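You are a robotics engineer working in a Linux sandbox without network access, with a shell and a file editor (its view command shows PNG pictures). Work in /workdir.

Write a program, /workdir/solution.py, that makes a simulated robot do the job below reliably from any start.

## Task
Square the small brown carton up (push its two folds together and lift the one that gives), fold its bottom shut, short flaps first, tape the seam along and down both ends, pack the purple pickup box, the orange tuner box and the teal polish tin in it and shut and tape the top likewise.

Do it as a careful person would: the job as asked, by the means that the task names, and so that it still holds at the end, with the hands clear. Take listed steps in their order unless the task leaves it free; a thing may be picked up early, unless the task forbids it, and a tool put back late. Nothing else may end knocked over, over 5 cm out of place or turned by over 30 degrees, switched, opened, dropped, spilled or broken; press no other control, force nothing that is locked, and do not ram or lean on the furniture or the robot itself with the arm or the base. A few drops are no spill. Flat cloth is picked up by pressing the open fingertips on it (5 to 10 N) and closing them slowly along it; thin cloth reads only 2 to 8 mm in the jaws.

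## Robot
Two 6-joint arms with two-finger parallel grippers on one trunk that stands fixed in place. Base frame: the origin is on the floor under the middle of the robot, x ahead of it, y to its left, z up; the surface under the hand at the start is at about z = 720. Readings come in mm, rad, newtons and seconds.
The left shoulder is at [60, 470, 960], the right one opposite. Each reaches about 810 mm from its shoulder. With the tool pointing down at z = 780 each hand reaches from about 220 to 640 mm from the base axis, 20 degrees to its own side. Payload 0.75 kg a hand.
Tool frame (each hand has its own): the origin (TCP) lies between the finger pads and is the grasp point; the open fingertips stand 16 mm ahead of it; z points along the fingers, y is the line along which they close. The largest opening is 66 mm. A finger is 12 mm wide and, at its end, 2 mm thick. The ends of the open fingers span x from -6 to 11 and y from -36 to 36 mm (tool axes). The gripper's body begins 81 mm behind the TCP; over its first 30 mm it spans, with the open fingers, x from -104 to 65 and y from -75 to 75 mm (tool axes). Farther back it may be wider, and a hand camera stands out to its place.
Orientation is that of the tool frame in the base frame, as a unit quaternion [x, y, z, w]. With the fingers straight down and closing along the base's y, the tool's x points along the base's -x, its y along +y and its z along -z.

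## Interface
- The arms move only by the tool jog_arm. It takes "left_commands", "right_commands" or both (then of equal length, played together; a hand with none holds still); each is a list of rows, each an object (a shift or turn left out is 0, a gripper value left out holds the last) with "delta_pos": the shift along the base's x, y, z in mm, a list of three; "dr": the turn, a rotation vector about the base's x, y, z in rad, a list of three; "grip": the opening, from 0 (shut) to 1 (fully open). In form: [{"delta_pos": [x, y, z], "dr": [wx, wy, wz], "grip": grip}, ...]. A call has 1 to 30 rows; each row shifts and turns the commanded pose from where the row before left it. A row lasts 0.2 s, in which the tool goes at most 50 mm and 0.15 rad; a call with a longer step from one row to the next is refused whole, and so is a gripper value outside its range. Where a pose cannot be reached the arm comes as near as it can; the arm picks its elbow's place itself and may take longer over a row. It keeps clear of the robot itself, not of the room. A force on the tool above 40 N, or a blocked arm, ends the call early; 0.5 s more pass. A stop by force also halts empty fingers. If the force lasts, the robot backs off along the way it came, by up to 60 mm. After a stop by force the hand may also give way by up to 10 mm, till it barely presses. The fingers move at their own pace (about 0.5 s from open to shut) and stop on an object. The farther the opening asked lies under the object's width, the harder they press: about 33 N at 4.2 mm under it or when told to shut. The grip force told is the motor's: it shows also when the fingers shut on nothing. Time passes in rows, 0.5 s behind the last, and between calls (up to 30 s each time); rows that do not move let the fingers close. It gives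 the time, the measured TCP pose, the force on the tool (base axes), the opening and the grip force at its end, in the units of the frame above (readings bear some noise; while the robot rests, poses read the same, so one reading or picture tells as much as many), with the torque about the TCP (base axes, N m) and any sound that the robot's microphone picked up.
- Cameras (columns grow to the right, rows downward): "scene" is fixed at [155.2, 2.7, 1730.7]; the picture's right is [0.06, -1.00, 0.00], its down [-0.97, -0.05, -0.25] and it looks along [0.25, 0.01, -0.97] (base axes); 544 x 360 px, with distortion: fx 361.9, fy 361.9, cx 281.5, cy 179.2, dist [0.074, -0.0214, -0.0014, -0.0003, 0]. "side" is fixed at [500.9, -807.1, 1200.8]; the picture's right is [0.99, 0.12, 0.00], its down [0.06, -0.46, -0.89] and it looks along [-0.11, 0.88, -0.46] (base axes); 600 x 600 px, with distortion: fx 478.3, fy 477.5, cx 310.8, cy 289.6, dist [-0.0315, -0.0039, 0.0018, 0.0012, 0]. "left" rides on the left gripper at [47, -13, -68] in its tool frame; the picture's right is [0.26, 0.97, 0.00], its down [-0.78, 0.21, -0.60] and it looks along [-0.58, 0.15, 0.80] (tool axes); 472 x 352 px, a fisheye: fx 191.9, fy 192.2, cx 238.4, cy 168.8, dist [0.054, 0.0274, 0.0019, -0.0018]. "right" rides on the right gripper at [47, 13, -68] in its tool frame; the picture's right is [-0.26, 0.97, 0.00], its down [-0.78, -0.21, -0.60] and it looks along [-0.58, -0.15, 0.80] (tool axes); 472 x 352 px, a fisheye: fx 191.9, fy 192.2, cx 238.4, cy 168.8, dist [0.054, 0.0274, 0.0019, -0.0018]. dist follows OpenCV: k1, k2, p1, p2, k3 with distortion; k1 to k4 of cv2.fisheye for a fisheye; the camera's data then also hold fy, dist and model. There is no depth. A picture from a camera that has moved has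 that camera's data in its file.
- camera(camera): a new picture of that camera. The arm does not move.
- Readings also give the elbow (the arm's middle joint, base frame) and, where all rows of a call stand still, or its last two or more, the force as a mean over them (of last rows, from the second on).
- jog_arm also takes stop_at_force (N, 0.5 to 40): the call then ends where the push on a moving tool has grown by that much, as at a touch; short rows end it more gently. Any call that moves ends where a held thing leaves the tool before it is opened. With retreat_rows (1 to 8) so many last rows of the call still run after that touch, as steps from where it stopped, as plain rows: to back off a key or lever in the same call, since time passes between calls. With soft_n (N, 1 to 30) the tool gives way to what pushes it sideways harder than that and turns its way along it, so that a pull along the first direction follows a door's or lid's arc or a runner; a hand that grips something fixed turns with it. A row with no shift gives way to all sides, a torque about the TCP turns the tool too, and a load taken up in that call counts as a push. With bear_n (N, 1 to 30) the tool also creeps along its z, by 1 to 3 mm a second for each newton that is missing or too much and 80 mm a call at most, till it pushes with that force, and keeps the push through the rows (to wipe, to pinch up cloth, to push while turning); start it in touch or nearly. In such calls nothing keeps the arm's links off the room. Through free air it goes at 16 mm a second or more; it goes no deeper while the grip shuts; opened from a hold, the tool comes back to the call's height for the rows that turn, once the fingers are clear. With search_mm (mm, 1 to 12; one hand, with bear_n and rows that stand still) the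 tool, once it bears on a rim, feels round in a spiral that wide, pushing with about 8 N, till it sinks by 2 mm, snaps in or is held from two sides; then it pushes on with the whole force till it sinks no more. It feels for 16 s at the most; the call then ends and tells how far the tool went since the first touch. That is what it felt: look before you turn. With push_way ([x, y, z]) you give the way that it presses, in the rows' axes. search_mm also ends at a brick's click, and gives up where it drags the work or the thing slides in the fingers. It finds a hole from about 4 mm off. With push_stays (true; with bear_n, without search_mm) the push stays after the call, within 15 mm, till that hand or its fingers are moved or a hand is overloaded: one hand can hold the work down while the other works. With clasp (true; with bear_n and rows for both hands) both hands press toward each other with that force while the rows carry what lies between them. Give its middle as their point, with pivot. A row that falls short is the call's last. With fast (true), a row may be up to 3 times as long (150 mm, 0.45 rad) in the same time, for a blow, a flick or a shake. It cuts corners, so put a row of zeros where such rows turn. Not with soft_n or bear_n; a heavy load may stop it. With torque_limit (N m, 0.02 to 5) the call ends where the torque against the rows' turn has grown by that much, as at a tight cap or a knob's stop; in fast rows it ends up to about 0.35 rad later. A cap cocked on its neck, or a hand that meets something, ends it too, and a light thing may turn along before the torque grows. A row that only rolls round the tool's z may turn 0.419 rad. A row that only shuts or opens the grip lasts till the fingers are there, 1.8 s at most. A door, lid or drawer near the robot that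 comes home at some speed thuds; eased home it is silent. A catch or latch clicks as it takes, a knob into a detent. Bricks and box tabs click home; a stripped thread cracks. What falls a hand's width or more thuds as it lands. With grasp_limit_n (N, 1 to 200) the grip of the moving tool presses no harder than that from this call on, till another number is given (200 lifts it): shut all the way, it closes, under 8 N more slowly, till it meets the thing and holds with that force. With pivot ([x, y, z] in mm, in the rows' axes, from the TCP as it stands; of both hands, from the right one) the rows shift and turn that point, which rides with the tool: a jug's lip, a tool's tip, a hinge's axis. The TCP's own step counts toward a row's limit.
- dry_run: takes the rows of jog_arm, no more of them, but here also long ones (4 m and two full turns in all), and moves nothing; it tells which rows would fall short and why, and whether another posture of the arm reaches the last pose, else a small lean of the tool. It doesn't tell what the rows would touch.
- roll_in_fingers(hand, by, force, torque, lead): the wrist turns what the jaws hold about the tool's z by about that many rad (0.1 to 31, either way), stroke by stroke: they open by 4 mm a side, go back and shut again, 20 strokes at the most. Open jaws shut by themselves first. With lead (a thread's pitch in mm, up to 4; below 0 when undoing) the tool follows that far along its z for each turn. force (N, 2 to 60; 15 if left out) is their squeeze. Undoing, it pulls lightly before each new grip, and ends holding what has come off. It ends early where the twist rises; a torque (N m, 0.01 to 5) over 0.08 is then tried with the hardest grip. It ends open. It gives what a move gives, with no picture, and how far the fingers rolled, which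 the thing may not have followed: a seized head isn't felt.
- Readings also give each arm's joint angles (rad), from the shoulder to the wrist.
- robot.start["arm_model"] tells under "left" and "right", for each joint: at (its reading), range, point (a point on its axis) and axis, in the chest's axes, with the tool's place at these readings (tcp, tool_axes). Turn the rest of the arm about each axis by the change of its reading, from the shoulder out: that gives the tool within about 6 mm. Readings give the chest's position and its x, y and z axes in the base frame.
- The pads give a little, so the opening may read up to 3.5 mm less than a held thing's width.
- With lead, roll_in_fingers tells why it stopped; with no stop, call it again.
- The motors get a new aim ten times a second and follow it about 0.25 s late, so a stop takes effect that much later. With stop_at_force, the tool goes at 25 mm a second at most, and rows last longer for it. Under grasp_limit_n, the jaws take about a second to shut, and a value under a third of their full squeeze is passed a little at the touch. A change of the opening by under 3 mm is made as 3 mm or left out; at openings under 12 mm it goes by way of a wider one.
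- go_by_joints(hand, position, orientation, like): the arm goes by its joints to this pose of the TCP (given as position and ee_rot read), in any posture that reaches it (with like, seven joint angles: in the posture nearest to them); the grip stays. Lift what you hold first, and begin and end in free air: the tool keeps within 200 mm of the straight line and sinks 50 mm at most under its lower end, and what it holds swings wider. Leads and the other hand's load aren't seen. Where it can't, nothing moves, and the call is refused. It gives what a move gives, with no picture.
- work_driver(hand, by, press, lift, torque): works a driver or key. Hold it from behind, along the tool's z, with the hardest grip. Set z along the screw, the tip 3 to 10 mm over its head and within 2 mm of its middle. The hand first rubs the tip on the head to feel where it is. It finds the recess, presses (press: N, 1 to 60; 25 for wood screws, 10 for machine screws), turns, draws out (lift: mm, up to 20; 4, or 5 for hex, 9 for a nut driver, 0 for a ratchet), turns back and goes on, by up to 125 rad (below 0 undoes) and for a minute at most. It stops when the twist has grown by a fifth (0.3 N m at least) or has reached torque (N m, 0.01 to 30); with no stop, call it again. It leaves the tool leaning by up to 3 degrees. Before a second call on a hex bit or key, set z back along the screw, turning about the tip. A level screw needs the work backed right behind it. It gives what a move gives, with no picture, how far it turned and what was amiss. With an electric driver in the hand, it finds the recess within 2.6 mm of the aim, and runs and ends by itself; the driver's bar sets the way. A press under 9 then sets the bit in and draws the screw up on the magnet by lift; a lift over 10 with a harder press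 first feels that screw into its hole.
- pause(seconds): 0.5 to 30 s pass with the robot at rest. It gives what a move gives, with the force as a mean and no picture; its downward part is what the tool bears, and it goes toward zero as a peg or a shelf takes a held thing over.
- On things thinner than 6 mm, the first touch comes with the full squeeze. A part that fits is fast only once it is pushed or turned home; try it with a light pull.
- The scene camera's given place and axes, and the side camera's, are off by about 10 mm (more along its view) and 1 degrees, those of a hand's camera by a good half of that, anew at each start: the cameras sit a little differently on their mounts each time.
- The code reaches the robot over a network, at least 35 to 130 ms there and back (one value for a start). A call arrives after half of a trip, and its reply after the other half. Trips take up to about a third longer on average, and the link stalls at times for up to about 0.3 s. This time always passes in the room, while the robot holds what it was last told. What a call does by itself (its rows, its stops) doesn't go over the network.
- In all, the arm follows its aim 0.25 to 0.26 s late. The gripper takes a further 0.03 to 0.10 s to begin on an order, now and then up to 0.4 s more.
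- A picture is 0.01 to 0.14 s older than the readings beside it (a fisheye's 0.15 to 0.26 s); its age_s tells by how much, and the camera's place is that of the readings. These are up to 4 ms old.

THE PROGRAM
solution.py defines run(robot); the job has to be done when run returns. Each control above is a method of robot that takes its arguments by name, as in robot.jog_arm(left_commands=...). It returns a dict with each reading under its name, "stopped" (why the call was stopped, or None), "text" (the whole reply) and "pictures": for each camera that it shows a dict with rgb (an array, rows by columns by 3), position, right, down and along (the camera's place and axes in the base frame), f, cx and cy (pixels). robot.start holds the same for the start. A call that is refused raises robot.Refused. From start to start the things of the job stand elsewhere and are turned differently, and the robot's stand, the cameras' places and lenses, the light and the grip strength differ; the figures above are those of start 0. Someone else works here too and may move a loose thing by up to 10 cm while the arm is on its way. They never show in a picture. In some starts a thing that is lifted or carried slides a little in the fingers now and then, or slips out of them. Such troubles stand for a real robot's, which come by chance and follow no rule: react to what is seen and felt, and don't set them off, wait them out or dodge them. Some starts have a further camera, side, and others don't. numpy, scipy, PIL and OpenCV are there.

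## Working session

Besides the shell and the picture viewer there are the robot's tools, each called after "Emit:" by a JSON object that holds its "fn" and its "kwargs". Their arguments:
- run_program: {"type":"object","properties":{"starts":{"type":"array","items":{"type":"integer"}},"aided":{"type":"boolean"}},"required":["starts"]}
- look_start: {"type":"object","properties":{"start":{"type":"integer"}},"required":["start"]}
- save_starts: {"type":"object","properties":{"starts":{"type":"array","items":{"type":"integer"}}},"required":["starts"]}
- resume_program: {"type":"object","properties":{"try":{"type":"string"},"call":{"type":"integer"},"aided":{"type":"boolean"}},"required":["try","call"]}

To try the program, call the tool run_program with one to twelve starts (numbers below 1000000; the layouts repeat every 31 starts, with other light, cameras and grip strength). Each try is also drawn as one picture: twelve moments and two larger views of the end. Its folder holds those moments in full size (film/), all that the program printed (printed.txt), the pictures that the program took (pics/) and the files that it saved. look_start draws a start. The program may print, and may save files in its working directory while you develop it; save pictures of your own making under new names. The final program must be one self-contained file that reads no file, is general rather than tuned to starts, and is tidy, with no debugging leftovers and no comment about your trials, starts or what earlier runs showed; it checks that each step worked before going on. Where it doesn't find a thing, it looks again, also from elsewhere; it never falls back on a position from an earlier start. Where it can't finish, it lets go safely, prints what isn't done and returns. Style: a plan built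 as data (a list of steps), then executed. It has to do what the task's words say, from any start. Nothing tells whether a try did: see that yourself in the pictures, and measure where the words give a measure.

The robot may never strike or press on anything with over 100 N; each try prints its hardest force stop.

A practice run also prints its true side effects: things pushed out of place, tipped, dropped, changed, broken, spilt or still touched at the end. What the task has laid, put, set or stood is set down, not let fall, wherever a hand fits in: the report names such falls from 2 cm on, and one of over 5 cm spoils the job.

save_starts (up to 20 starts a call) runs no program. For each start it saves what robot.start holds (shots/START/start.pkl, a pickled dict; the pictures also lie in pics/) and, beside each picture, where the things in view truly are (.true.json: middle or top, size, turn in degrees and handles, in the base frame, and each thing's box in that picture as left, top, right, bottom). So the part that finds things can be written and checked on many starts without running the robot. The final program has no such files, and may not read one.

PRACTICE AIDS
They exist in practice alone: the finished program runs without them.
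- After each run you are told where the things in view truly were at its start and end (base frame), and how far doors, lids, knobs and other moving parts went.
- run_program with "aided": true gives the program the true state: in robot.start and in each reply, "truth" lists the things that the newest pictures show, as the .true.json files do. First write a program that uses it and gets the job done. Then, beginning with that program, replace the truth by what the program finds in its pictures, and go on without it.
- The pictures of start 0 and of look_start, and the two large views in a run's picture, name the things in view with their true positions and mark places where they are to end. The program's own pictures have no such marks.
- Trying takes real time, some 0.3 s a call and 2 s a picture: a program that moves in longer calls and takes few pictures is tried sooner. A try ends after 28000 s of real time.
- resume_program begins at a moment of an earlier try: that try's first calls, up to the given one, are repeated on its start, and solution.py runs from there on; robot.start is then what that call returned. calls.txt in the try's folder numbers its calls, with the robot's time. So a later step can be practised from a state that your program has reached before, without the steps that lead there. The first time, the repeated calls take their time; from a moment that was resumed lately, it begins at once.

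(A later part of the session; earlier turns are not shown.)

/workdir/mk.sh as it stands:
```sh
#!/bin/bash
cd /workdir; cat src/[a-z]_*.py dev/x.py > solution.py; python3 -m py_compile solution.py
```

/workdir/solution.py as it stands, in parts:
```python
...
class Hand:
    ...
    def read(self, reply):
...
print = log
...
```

```bash
cd /workdir && cat src/f_job.py src/g_square.py; python3 -c "import pyflakes" ; ls tools
```

```text
# ---------------------------------------------------------------------------------------------------------------------
# What is known of the bench, and the moves and looks that all steps share
# ---------------------------------------------------------------------------------------------------------------------
PARK = (285, 552, 1090, 20, 10, 0)
LOOKOUTS = [(450, 200, 920, -80, 50, 160), (280, -30, 940, 10, 25, -5), (330, 100, 970, -30, 20, 0),
            (420, 220, 920, -125, 35, -35), (270, -30, 930, 20, 50, -130), (260, 290, 920, -80, 30, -25)]


def posture(hand, row):
    """Joint angles for a row of x, y, z, azimuth, tilt and roll of the left hand; mirrored for the right one."""
    x, y, z, toward, tilt, roll = row
    return hand.track([Pose(vec(x, y * hand.side, z), aim(toward * hand.side, tilt, roll * hand.side))], False)[0][0]


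def lack(have, ample):
    """A cost that is 0 where there is ample room and 1 where there is none."""
    return max(0.0, 1 - have / ample) ** 2


def strain(hand, poses, boxes):
    """The cost of following the poses past the boxes, and the joint angles to begin with."""
    options, steps = [], in_step({hand: poses}, 200, 50)[hand]
    hardest = int(np.argmax([norm(pose.force) for pose in steps]))
    for flipped in (False, True):
        q, room = hand.track(steps, flipped)
        cost = lack(room, 0.2) + 0.02 * (flipped != (hand.joints[4] < 0))
        if cost < 30:
            stretch = norm(hand.pose(q[hardest] + hand.give(q[hardest], steps[hardest])).p - hand.pose(q[hardest]).p)
            cost += lack(62 - stretch, 12) + lack(hand.clearance(q, boxes, max(pose.gap or 0 for pose in poses)).min(), 25)
        options.append((cost, q[0]))
    return min(options, key=lambda option: option[0])


def room_for(thing, boxes):
    """How far the thing keeps off the boxes, seen from above."""
    corners = np.array([box.corners() for box in thing.boxes()])[:, BOX_EDGES]
    points = corners[:, :, :1] + (corners[:, :, 1:] - corners[:, :, :1]) * np.linspace(0, 1, 5)[:, None]
    return min(replace(box, size=box.size + Z * 400).distance(points).min() for box in boxes)


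def descend(cost, values, steps):
    """Values near the given ones at which the cost is low, by trying ever shorter steps along each of them."""
    values = np.array(values, float)
    best = cost(values)
    for size in (1, 0.5, 0.25):
        for _ in range(6):
            tries = [values + step * size for step in np.concatenate([np.diag(steps), -np.diag(steps)])]
            costs = [cost(attempt) for attempt in tries]
            if min(costs) >= best:
                break
            best, values = min(costs), tries[int(np.argmin(costs))]
    return best, values


def minimise(cost, *ranges):
    """The least cost and its values, from the best few points of a grid."""
    starts = sorted(product(*ranges), key=cost)[:3]
    return min((descend(cost, start, [(r[1] - r[0]) / 2 for r in ranges]) for start in starts), key=lambda found: found[0])


class Job(Rig):
    def __init__(self, robot):
        super().__init__(robot)
        self.errors = {name: np.zeros(6) for name in ('scene', 'side') if name in robot.start['pictures']}
        self.things, self.leaflet, self.gun_home, self.gun_left = {}, [], None, None

    @property
    def carton(self):
        return self.things['carton']

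    def obstacles(self, *but):
        return self.leaflet + [box for name, thing in self.things.items() if name not in but for box in thing.boxes()]

    def views(self, *hands, fixed=None):
        """New pictures from the hands' cameras and from those that stand still."""
        if hands:
            self.wait(0.5)
        return [view_of(self.call('camera', camera=name)['pictures'][name], name, self.hands, self.errors.get(name))
                for name in [*(self.errors if fixed is None else fixed), *(hand.name for hand in hands)]]

    def park(self, *hands):
        for hand in hands or self.hands:
            if np.abs(posture(hand, PARK) - hand.joints).max() > 0.15:
                self.swing(hand, posture(hand, PARK), self.obstacles(), JAWS)

    def reach(self, hand, poses, *touched):
        """Go to the first pose in a posture from which the hand can follow the rest."""
        cost, q = strain(hand, poses, self.obstacles(*touched))
        if cost > 2.5:
            raise Trouble(f'the {hand.name} hand has no room for its next move')
        self.swing(hand, q, self.obstacles(), poses[0].gap)

    def grasp(self, hand, what, least, most, force=200):
        self.grip({hand: 0}, grasp_limit_n=force)
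        if not least < hand.gap < most:
            raise Trouble(f'the {what} is not between the fingers')
        hand.holds = what

    def effort(self, paths, *touched):
        boxes = self.obstacles(*touched)
        return sum(strain(hand, poses, boxes)[0] for hand, poses in paths.items())

    def both(self, pairs):
        """Paths for the two hands from pairs of poses."""
        return {hand: list(poses) for hand, poses in zip(self.hands, zip(*pairs))}

    def look(self, name, views, guesses=(), radius=0, angle=0):
        """Bring a thing's place up to date, searching so far round the guesses. False if it is not seen there."""
        guesses = list(guesses or [self.things[name]])
        others = [other for key, other in self.things.items() if key not in (name, 'board')]
        if radius:
            afar, yaws = [view for view in views if not view.hand], np.arange(-angle, angle + 1, 3)
            peaks = sorted((peak for guess in guesses for peak in sweep(guess, afar, radius, yaws)), key=lambda peak: -peak[0])
            guesses = guesses[:1] + [guess for _, guess in peaks[:5]]
        (found,), result = best_fit(guesses, views, others)
        seen = result.match > (0.4 if name == 'carton' else 0.3) and result.count > 12
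        if seen:
            self.things[name] = found
        self.noted(name, found, result)
        return seen

    def see(self, name, *guesses):
        """Find a thing again, with the hands out of the way."""
        self.park()
        views = self.views()
        if not any(self.look(name, views, guesses, radius, angle) for radius, angle in ((39, 15), (126, 36), (220, 90))):
            raise Trouble(f'the {name} is not where or as it should be')
        return self.things[name]

    def check(self, name, *hands, fixed=None):
        """A last look at a thing from the hands that are about to touch it."""
        before = self.things[name]
        if not self.look(name, self.views(*hands, fixed=fixed)) or norm(self.things[name].middle - before.middle) > 20:
            raise Trouble(f'the {name} has moved')
        return self.things[name]

    def noted(self, *what):
        pass

    def find(self, name, thing, around, radius):
        """Look for a thing that lies flat: from above, and failing that from the side and with the hands."""
        def all_views():
            yield from self.views()
            yield from self.views(self.right if name == 'gun' else self.left, fixed=())
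            for hand, row in product(self.hands, LOOKOUTS[1:3]):
                self.park(self.other(hand))
                self.swing(hand, posture(hand, row), self.obstacles(), JAWS)
                yield from self.views(hand, fixed=())

        for view in all_views():
            if self.spot_in(view, name, thing, around, radius):
                return
        raise Trouble(f'the {name} is not to be seen')

    def find_again(self, name):
        """Find a box, the tin or the gun near its last place, on the board or beside it."""
        self.park()
        self.find(name, self.things[name], self.things[name].middle, 170)
        thing, (board,) = self.things[name], self.things['board'].boxes()
        if name in goods():
            raised = board.distance(at_height(thing.middle, board.middle[2])) < 0
            self.things[name] = replace(thing, middle=thing.laid().middle + Z * board.size[2] * raised)
        self.park()
        self.look(name, self.views(*[self.right] * (name == 'gun')))
        return self.things[name]

    def spot_in(self, view, name, thing, around, radius):
        usable = view.usable.copy()
        for box in self.obstacles(name, 'board', *(goods() if name == 'board' else ())):
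            view.leave_out(box.corners(), 0)
        found, view.usable = spot(thing, view, around, radius), usable
        if found:
            self.things[name] = found
        return bool(found)


def survey(job):
    """Find all things, and learn from them where the cameras and the fingertips truly are."""
    job.things.clear()
    job.park()
    fixed = job.views()
    job.leaflet = find_leaflet(fixed[0])
    wanted = [('carton', flat_carton(), vec(400, -150, 0), 280), ('board', order_board(), vec(420, 200, 0), 280),
              *((name, thing, vec(420, 200, 0), 330) for name, thing in goods().items()),
              ('gun', Gun(vec(0, 0, TABLE + 29), np.eye(3)), vec(400, -480, 0), 240)]
    for name, *search in wanted:
        if not job.spot_in(fixed[0], name, *search):
            job.find(name, *search)
            job.park()
    views = list(fixed)
    for hand in job.hands:
        for row in LOOKOUTS:
            job.swing(hand, posture(hand, row), job.obstacles(), JAWS)
            views += job.views(hand, fixed=())
        job.park(hand)
    marks = ['carton', 'board', 'purple box', 'orange box']
    fitted, offs = calibrate([job.things[name] for name in marks], views, job.hands)
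    if fixed[0] not in offs or min(sum(view.hand is hand for view in offs) for hand in job.hands) < 4:
        raise Trouble('the pictures do not agree with each other')
    job.errors = {view.name: offs[view] for view in fixed if view in offs}
    job.things.update(zip(marks, fitted))
    views = job.views()
    for name, *search in wanted[:-1]:
        if name not in marks or not job.look(name, views):
            if not job.spot_in(views[0], name, *search):
                job.find(name, *search)
            job.look(name, views)
    job.gun_home = job.gun_left = job.find_again('gun')


# ---------------------------------------------------------------------------------------------------------------------
# Squaring the carton up and standing it on end
# ---------------------------------------------------------------------------------------------------------------------
WORK = (385, -135, -57)
PUSH, DIP = 18, 48
OPENING = [(8, PUSH), (14, PUSH), (20, 15), (30, 10), (38, 7), *((angle, 5) for angle in range(45, 121, 5)), (125, 6), (131, 7)]


def squeezing(fold, way, angle, widest, push):
    """Both hands at the folds of the lying carton, which stands open by the angle and has been open by the widest."""
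    share, rise = np.interp(widest, (40, 100), (0, 1)), 0.75 * max(0, angle - 90)
    hinge = at_height(fold, TABLE) + way * (LONG + 45 * share)
    hang = Z * np.interp(angle, (45, 70), (0, 10))
    near = hinge + hang / 2 - LONG * (way * cosd(rise) - Z * sind(rise))
    far = hinge + hang + Z * 2 + SHORT * (way * cosd(angle - rise) + Z * sind(angle - rise))
    force = unit(far - near) * push
    backstop = aim(azimuth(way), np.interp(widest, (40, 75, 125), (18, 40, 44)))
    lifter = aim(azimuth(-way), np.interp(angle, (45, 90, 125), (24, 56, 66)))
    return (Pose.touching(near - way * 12 + Z * min(4, 20 * share), backstop, TIP_LOW, 40,
                          force * 0.75 - Z * 14 * (widest <= 40 and push > 0)),
            Pose.touching(far, lifter, TIP_HIGH, 40, -force))


def opening_paths(job, carton):
    way = carton.axes[:, 0]
    fold = carton.at(-1, -1) - way * 9
    first = squeezing(fold, way, carton.shear, carton.shear, 0)
    stages = [squeezing(fold, way, angle, angle, push) for angle, push in ((2, PUSH), (40, 7), (75, 5), (100, 5), (131, 7))]
    return job.both([(first[0] + Z * 60, first[1] + (way * 18 + Z * 60)), *stages, squeezing(fold, way, 60, 131, 0)])


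def raising(job, carton):
    """The right hand's way to a pinch on the lying carton's short bottom flap, and on with it till it stands."""
    out, goal = carton.axes[:, 2], standing_carton(*job.work, BOTTOM).moved([0, 0, 180])
    x, z = out * sind(DIP) - carton.slant * cosd(DIP), -out * cosd(DIP) - carton.slant * sind(DIP)
    pinch = Pose(carton.hinge(RIGHT, BOTTOM)[0] + out * (FLAP - 22) - carton.slant * 12, np.column_stack([x, np.cross(z, x), z]), 40)
    whole = turn_between(carton.axes, goal.axes)
    stages = [replace(carton, middle=carton.middle + Z * 60)] + [
        replace(carton, middle=at_height(carton.middle + (goal.middle - carton.middle) * share, TABLE + 185),
                axes=rotation(whole * share) @ carton.axes) for share in np.linspace(0, 1, 7)[1:]]
    return [pinch + (Z * 40 - z * 66), pinch.back(60), pinch] + [carton.holding(pinch, stage) for stage in [*stages, goal]]


def opening_effort(job, carton):
    tube = carton.moved([*carton.axes[:2, 0] * 36, 0]).sheared(82)
    return (job.effort(opening_paths(job, carton), 'carton') + job.effort({job.right: raising(job, tube)}, 'carton') / 2
            + lack(room_for(carton, job.obstacles('carton')), 25) + lack(room_for(tube, [PLATE, *job.obstacles('carton')]), 25))


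def dragging(job, carton, goal):
    """The cost and the poses of pressing on the flat carton and sliding it to the goal. A turn takes both hands."""
    def paths(bearing):
        off_axis = bearing - whole / 2 - carton.yaw
        reach = 1 / max(abs(cosd(off_axis)) / 155, abs(sind(off_axis)) / 102)
        spokes = {job.left: (0, reach, 12), job.right: (180, 100, 10)} if abs(whole) > 1 else {job.right: (94, 0, 0)}
        poses = {hand: [] for hand in spokes}
        for share, (hand, (offset, radius, tilt)) in product(np.linspace(0, 1, 5), spokes.items()):
            spoke = bearing + offset + whole * (share - 0.5)
            point = at_height(carton.middle + (goal.middle - carton.middle) * share + heading(spoke) * radius, TABLE + 9)
            poses[hand].append(Pose.touching(point, aim(spoke + 180, tilt), TIP_LOW, JAWS, -Z * (8 if radius else 13)))
        poses = {hand: [replace(path[0] + Z * 50, force=(0, 0, 0)), *path] for hand, path in poses.items()}
        return job.effort(poses, 'carton') + abs(bearing - 116) / 200, poses

    whole = wrap(goal.yaw - carton.yaw)
    return min(map(paths, (116, 102, 88)), key=lambda option: option[0])


def drag(job, goal):
    _, paths = dragging(job, job.carton, goal)
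    for hand, path in paths.items():
        job.reach(hand, path, 'carton')
    job.check('carton')
    job.settle({hand: path[0] + -Z * 36 for hand, path in paths.items()})
    for hand, path in paths.items():
        job.feel(hand, path[1])
    job.settle({hand: path[1:] for hand, path in paths.items()}, within=4, speed=45, spin=14)
    sh(job, 'slid to %s %d' % (goal.middle.round(), goal.yaw), *paths)
    job.release(*paths)
    job.shift({hand: Z * 50 for hand in paths})
    job.see('carton', goal)


def lay_out(job):
    """Slide the flat carton to where both hands have room to square it up, and the gun aside if it is in their way."""
    def placed(place, yaw):
        return job.carton.placed(vec(*place[:2], 0), yaw)

    def turning_effort(place):
        room = min(room_for(placed(place, yaw + needed * share), job.obstacles('carton')) for share in np.linspace(0, 1, 7))
        return dragging(job, placed(place, yaw), placed(place, yaw + stroke))[0] + lack(room, 20) + norm(place - here) / 400

    def best_place(job):
        return minimise(lambda values: opening_effort(job, placed(values, values[2])),
                        range(385, 480, 30), range(-240, -90, 35), range(-100, -50, 15))

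    if not job.carton.flat:
        return
    least, best = best_place(job)
    roomier, aside = copy(job), job.gun_home.moved([0, -60, 0])
    roomier.things = {**job.things, 'gun': aside}
    if least > 1 and best_place(roomier)[0] < least - 0.6:
        slide_gun(job, aside)
        least, best = best_place(job)
    log('  best', best, round(least, 2), 'now', round(opening_effort(job, job.carton), 2))
    for slack in np.linspace(0.15, 1, 14):
        here, yaw, needed = job.carton.middle[:2], job.carton.yaw, wrap(best[2] - job.carton.yaw)
        stroke = np.clip(needed, -45, 45)
        if not job.carton.flat or opening_effort(job, job.carton) < least + slack:
            return
        cost, place = descend(lambda place: opening_effort(job, placed(place, yaw)), best[:2], (16, 16))
        if cost < least + slack - 0.05 or abs(needed) < 3:
            if norm(here - place) < 8:
                return
            drag(job, placed(place, yaw))
        elif needed == stroke and dragging(job, job.carton, placed(best, best[2]))[0] < 0.6:
            drag(job, placed(best, best[2]))
        else:
            cost, hub = minimise(turning_effort, range(300, 440, 40), range(-220, -80, 40))
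            drag(job, placed(hub, yaw + stroke * (norm(here - hub) < 16 or turning_effort(here) < cost + 0.3)))
    raise Trouble('the flat carton does not slide as it should')


def square_up(job):
    """Push the two folds together, lift the right one and bend the walls so far over that they stay open."""
    left, right = job.hands
    job.work = site(job, *WORK)
    if job.carton.shear > 62:
        return
    lay_out(job)
    for hand, path in opening_paths(job, job.carton).items():
        job.reach(hand, path, 'carton')
    carton = job.check('carton', left, right)
    way, start = carton.axes[:, 0], 2 if carton.flat else carton.shear
    fold = carton.at(-1, -1) - way * 9
    backstop, lifter = squeezing(fold, way, start, min(start, 40), 0)
    job.settle({left: backstop + Z * 11, right: lifter + (way * 18 + Z * 9)})
    job.feel(left, backstop)
    if carton.flat:
        job.feel(right, lifter + (way * 18 - Z * 1.6))
        job.move({right: lifter + way * 18}, speed=15)
        sh(job, 'down %s %s' % (left.bias, right.bias), left, right)
        for push in (0.1, 4, 11, PUSH, PUSH):
            job.move(job.both([squeezing(fold, way, 2, 2, push)]), speed=20)
            off = right.at.p - right.goal.p
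            sh(job, 'ramp', left, right)
            if left.at.p[2] > left.goal.p[2] + 5 or norm(left.at.p - left.goal.p) > 20:
                raise Trouble('the left fingers have slipped over the fold')
            right.learn(way * (off @ way))
            right.sag = right.sag - Z * np.clip(off[2] / 2, -2, 2)
    stages = [(start, 0)] * (not carton.flat) + [stage for stage in OPENING if stage[0] >= start]
    for part in (stages[:2], stages[2:5], stages[5:]):
        job.move(job.both([squeezing(fold, way, angle, angle, push) for angle, push in part]), speed=40)
        rs(job, 'th%d' % part[-1][0])
        if right.miss @ way < -24:
            raise Trouble('the right fingers have slipped over the fold')
    job.wait(9)
    job.move(job.both([squeezing(fold, way, angle, 131, max(0, angle - 70) / 18) for angle in range(125, 59, -5)]), speed=50)
    job.shift({left: Z * 6 - way * 10, right: way * 50})
    job.shift({left: Z * 150 - way * 30, right: Z * 60})
    job.things['carton'] = tube = carton.moved([*way[:2] * 36, 0]).sheared(80)
    if job.see('carton', tube, tube.sheared(55), tube.sheared(30), tube.sheared(2)).shear <= 62:
        raise Trouble('the carton has not opened')


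def make_room(job):
    """Push the lying carton along by its upper flap's edge, till the hand fits between it and the robot."""
    def room(by):
        q = hand.track(raising(job, job.carton.moved([*-out[:2] * by, 0]))[:3], False)[0]
        return hand.clearance(q, [], 40).min()

    hand = job.right
    for _ in range(3):
        out = job.carton.axes[:, 2]
        if room(0) > 9:
            return
        by = next((by for by in range(10, 130, 5) if room(by) > 18), 130)
        edge = Pose.touching(job.carton.hinge(BACK, BOTTOM)[0] + out * FLAP - Z * 14, aim(azimuth(-out), 12), TIP_HIGH, JAWS)
        above, ready, end = edge + (out * 22 + Z * 50), edge + out * 22, edge + -out * by
        job.reach(hand, [above, ready, end], 'carton')
        job.check('carton')
        job.settle({hand: ready}, speed=70)
        job.settle({hand: end}, speed=30)
        sh(job, 'nudged %d' % by, hand)
        job.move({hand: [end + out * 20, end + (out * 20 + Z * 50)]}, speed=70)
        job.see('carton', job.carton.moved([*-out[:2] * by, 0]))
    raise Trouble('the carton lies too near the robot')


def stand_up(job):
    """Pinch a bottom flap and stand the carton on its top flaps."""
    hand = job.right
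    if not job.carton.lying:
        return
    make_room(job)
    job.reach(hand, raising(job, job.carton), 'carton')
    _, before, pinch, *carry, end = raising(job, job.check('carton', hand))
    job.settle({hand: [before, pinch]}, speed=70)
    job.grasp(hand, 'flap', 0.3, 8)
    sh(job, 'pinched', hand)
    job.move({hand: carry[0]}, speed=70)
    job.settle({hand: [*carry[1:], end + Z * 12]}, speed=110, spin=28)
    sh(job, 'low', hand)
    job.move({hand: end}, speed=20)
    job.let_go(hand, 36)
    sh(job, 'down', hand)
    job.shift({hand: -end.R[:, 2] * 80}, speed=80)
    job.things['carton'] = stood = standing_carton(*job.work, BOTTOM)
    job.see('carton', *(stood.sheared(shear) for shear in (76, 64, 88)))


def cornering(carton, hand, tilt, back=0, push=0):
    """Open fingers astride an upright edge: the far left one for the left hand, the near right one for the right hand."""
    along = carton.axes[:, 0] * hand.side
    across = np.cross(along, Z)
    corner = carton.middle - along * (LONG / 2 + CARD) - across * (SHORT / 2 + CARD) + Z * (34 if carton.upper_end == TOP else -12)
    return Pose.touching(corner + unit(along + across) * (20 - back), aim(azimuth(along + across), tilt), TIP_HIGH, 40,
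                         unit(along * LONG + across * SHORT) * push)


def site(job, x, y, yaw):
    """A place for the standing carton, shifted sideways as far as the things beside it call for."""
    def cost(shift):
        return lack(room_for(standing_carton(x, y + shift, yaw, TOP), job.obstacles('carton', *goods())), 36) + abs(shift) / 120

    return x, y + min(range(-30, 61, 5), key=cost), yaw


def bring(job, *place):
    """Slide the standing carton to a place between both hands, unless it is near enough."""
    def path(carton, hand, tilt):
        stroke = np.clip(yaw - carton.yaw, -30, 30)
        stages = [carton.moved(np.r_[(x, y) - carton.middle[:2], stroke] * share) for share in (0, 0.5, 1)]
        return [cornering(carton, hand, tilt, 50) + Z * 60, cornering(carton, hand, tilt, 34), cornering(carton, hand, tilt, 3),
                *(cornering(stage, hand, tilt, 0, 4) for stage in stages), cornering(stages[-1], hand, tilt, 45)]

    x, y, yaw = site(job, *place)
    for _ in range(5):
        if norm(job.carton.middle[:2] - (x, y)) < 14 and abs(yaw - job.carton.yaw) < 4:
            return
        tilts, start = {}, job.carton
        for hand in job.hands:
            tilts[hand] = min((52, 44, 60, 36), key=lambda tilt: round(job.effort({hand: path(start, hand, tilt)}, 'carton'), 1))
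            job.reach(hand, path(start, hand, tilts[hand]), 'carton')
        carton = job.check('carton')
        _, ready, near, *stages, back = zip(*(path(carton, hand, tilts[hand]) for hand in job.hands))
        job.settle(job.both([ready]))
        job.move(job.both([near]), speed=40)
        sh(job, 'near', *job.hands)
        job.move(job.both(stages), speed=35, spin=10)
        sh(job, 'shoved', *job.hands)
        job.release(*job.hands)
        job.move(job.both([back, [pose + Z * 60 for pose in back]]), speed=80)
        job.see('carton', carton.placed(vec(x, y, 0), carton.yaw + np.clip(yaw - carton.yaw, -30, 30)))
    raise Trouble('the carton does not slide into place')
chroma.py
common.py
env.py
env2.py
env3.py
env4.py
env5.py
first.sh
fitk.py
guns.pkl
last.sh
layouts.py
log.sh
marks.py
mock.py
mock_x.py
mockall.sh
mont.py
pic.py
show.py
sub.py
sum.sh
t_cal.py
t_cal2.py
t_design.py
t_fetch.py
t_gun.py
t_gun2.py
t_hand.py
t_lay.py
t_open.py
t_pack.py
t_reg.py
t_sag.py
t_sat.py
t_spot.py
t_survey.py
t_tin.py
t_top.py
t_turn.py
t_x.py
tape.sh
up.py
v.sh
walls.py
zoom.pyTraceback (most recent call last):
  File "<string>", line 1, in <module>
    import pyflakes
ModuleNotFoundError: No module named 'pyflakes'
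```

```bash
cd /workdir && cat dev/x.py && cat > tools/undef.py <<'E'
"""Names that solution.py loads but nowhere defines, and top-level names that it never uses."""
import ast, builtins, sys
src = open(sys.argv[1] if len(sys.argv) > 1 else '/workdir/solution.py').read(); T = ast.parse(src)
import symtable
top = symtable.symtable(src, 's', 'exec'); have = {s.get_name() for s in top.get_symbols() if s.is_assigned() or s.is_imported() or s.is_namespace()} | set(dir(builtins))
used = set()
def walk(t):
    for s in t.get_symbols():
        if s.is_referenced() and (s.is_global() or t is top):
            used.add(s.get_name())
            if s.get_name() not in have: print('undefined', s.get_name(), 'in', t.get_name(), t.get_lineno())
        if t.get_type() == 'function' and s.is_local() and not s.is_referenced() and not s.get_name().startswith(('_', '.')) and not any(s.get_name() in [x.get_name() for x in c.get_symbols()] for c in t.get_children()): print('unused local', s.get_name(), 'in', t.get_name(), t.get_lineno())
    for c in t.get_children(): walk(c)
walk(top)
print('never used:', sorted(have - used - set(dir(builtins))))
attrs = {n.attr for n in ast.walk(T) if isinstance(n, ast.Attribute) and isinstance(n.ctx, ast.Load)}
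print('members never used:', sorted({f.name for c in ast.walk(T) if isinstance(c, ast.ClassDef) for f in c.body if isinstance(f, ast.FunctionDef) and not f.name.startswith('__')} - attrs))
E
./mk.sh; python3 tools/undef.py; cat tools/mock_x.py
```

```text
RETRY=1; ATTEMPTS=3
unused local i in in_step 141
unused local self in joints_near 246
unused local pose in joints_near 246
unused local elbow in bulk 257
unused local wrist in bulk 257
unused local points in clearance 265
unused local thick in clearance 265
unused local tcp in boxes 270
unused local tool in boxes 270
unused local first in send 324
unused local within in settle 371
unused local gap in swing 421
unused local k in fit 648
unused local share in fit 648
unused local pixels in locate 686
unused local views in rivals 738
unused local eye in outline 775
unused local self in rivals 785
unused local views in rivals 785
unused local self in red_handle 815
unused local points in red_handle 815
unused local best in rivals 821
unused local self in paint 920
unused local eye in outline 923
unused local eye in outline_of 953
unused local score in sweep 1014
unused local points in sweep 1014
unused local stats in find_leaflet 1098
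unused local arms in model 1140
unused local outline in model 1140
unused local before in calibrate 1161
unused local size in descend 1218
unused local but in obstacles 1248
unused local self in noted 1314
unused local what in noted 1314
unused local whole in raising 1419
unused local stroke in path 1617
unused local on_rim in forking 1709
unused local whole in carrying 1858
unused local hub in carrying 1858
unused local start in carrying 1858
unused local carton in turning 2119
unused local stance in turning 2119
unused local job in free_slot 2292
unused local high in let_go_safely 2347
undefined SPY in log 2399
unused local s in persistent_id 2405
unused local s in persistent_load 2409
unused local n in true_carton 2432
unused local p in gauge 2456
unused local T in gauge 2456
undefined SPY in gauge 2456
undefined SPY in truth_of 2460
undefined SPY in sh 2468
undefined SPY in rs 2470
undefined SPY in true_gun 2483
undefined SPY in rg 2485
undefined SPY in ri 2490
undefined SPY in noted 2494
undefined SPY in noted_trouble 2502
undefined SPY in run 2505
unused local t0 in run 2505
unused local T in run 2505
never used: ['RETRY', 'os', 'run']
members never used: ['carrying', 'of_faces', 'persistent_id', 'persistent_load']
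_commands = Hand.commands
def commands(h, goals):
    out = _commands(h, [replace(g, force=(0, 0, 0)) for g in goals]); h.goal = goals[-1]; return out
Hand.commands = commands
FRICTION = FRICTION * 0
tinted = lambda gun, views: (gun, 1)
Job.find_again = lambda job, name: (job.park(), job.things[name])[1]
stripe = lambda *a: 1
Job.views = lambda job, *h, **k: [None] if k.get('fixed') is not None else []
_look_at_gun = look_at_gun
def look_at_gun(job): pass
```

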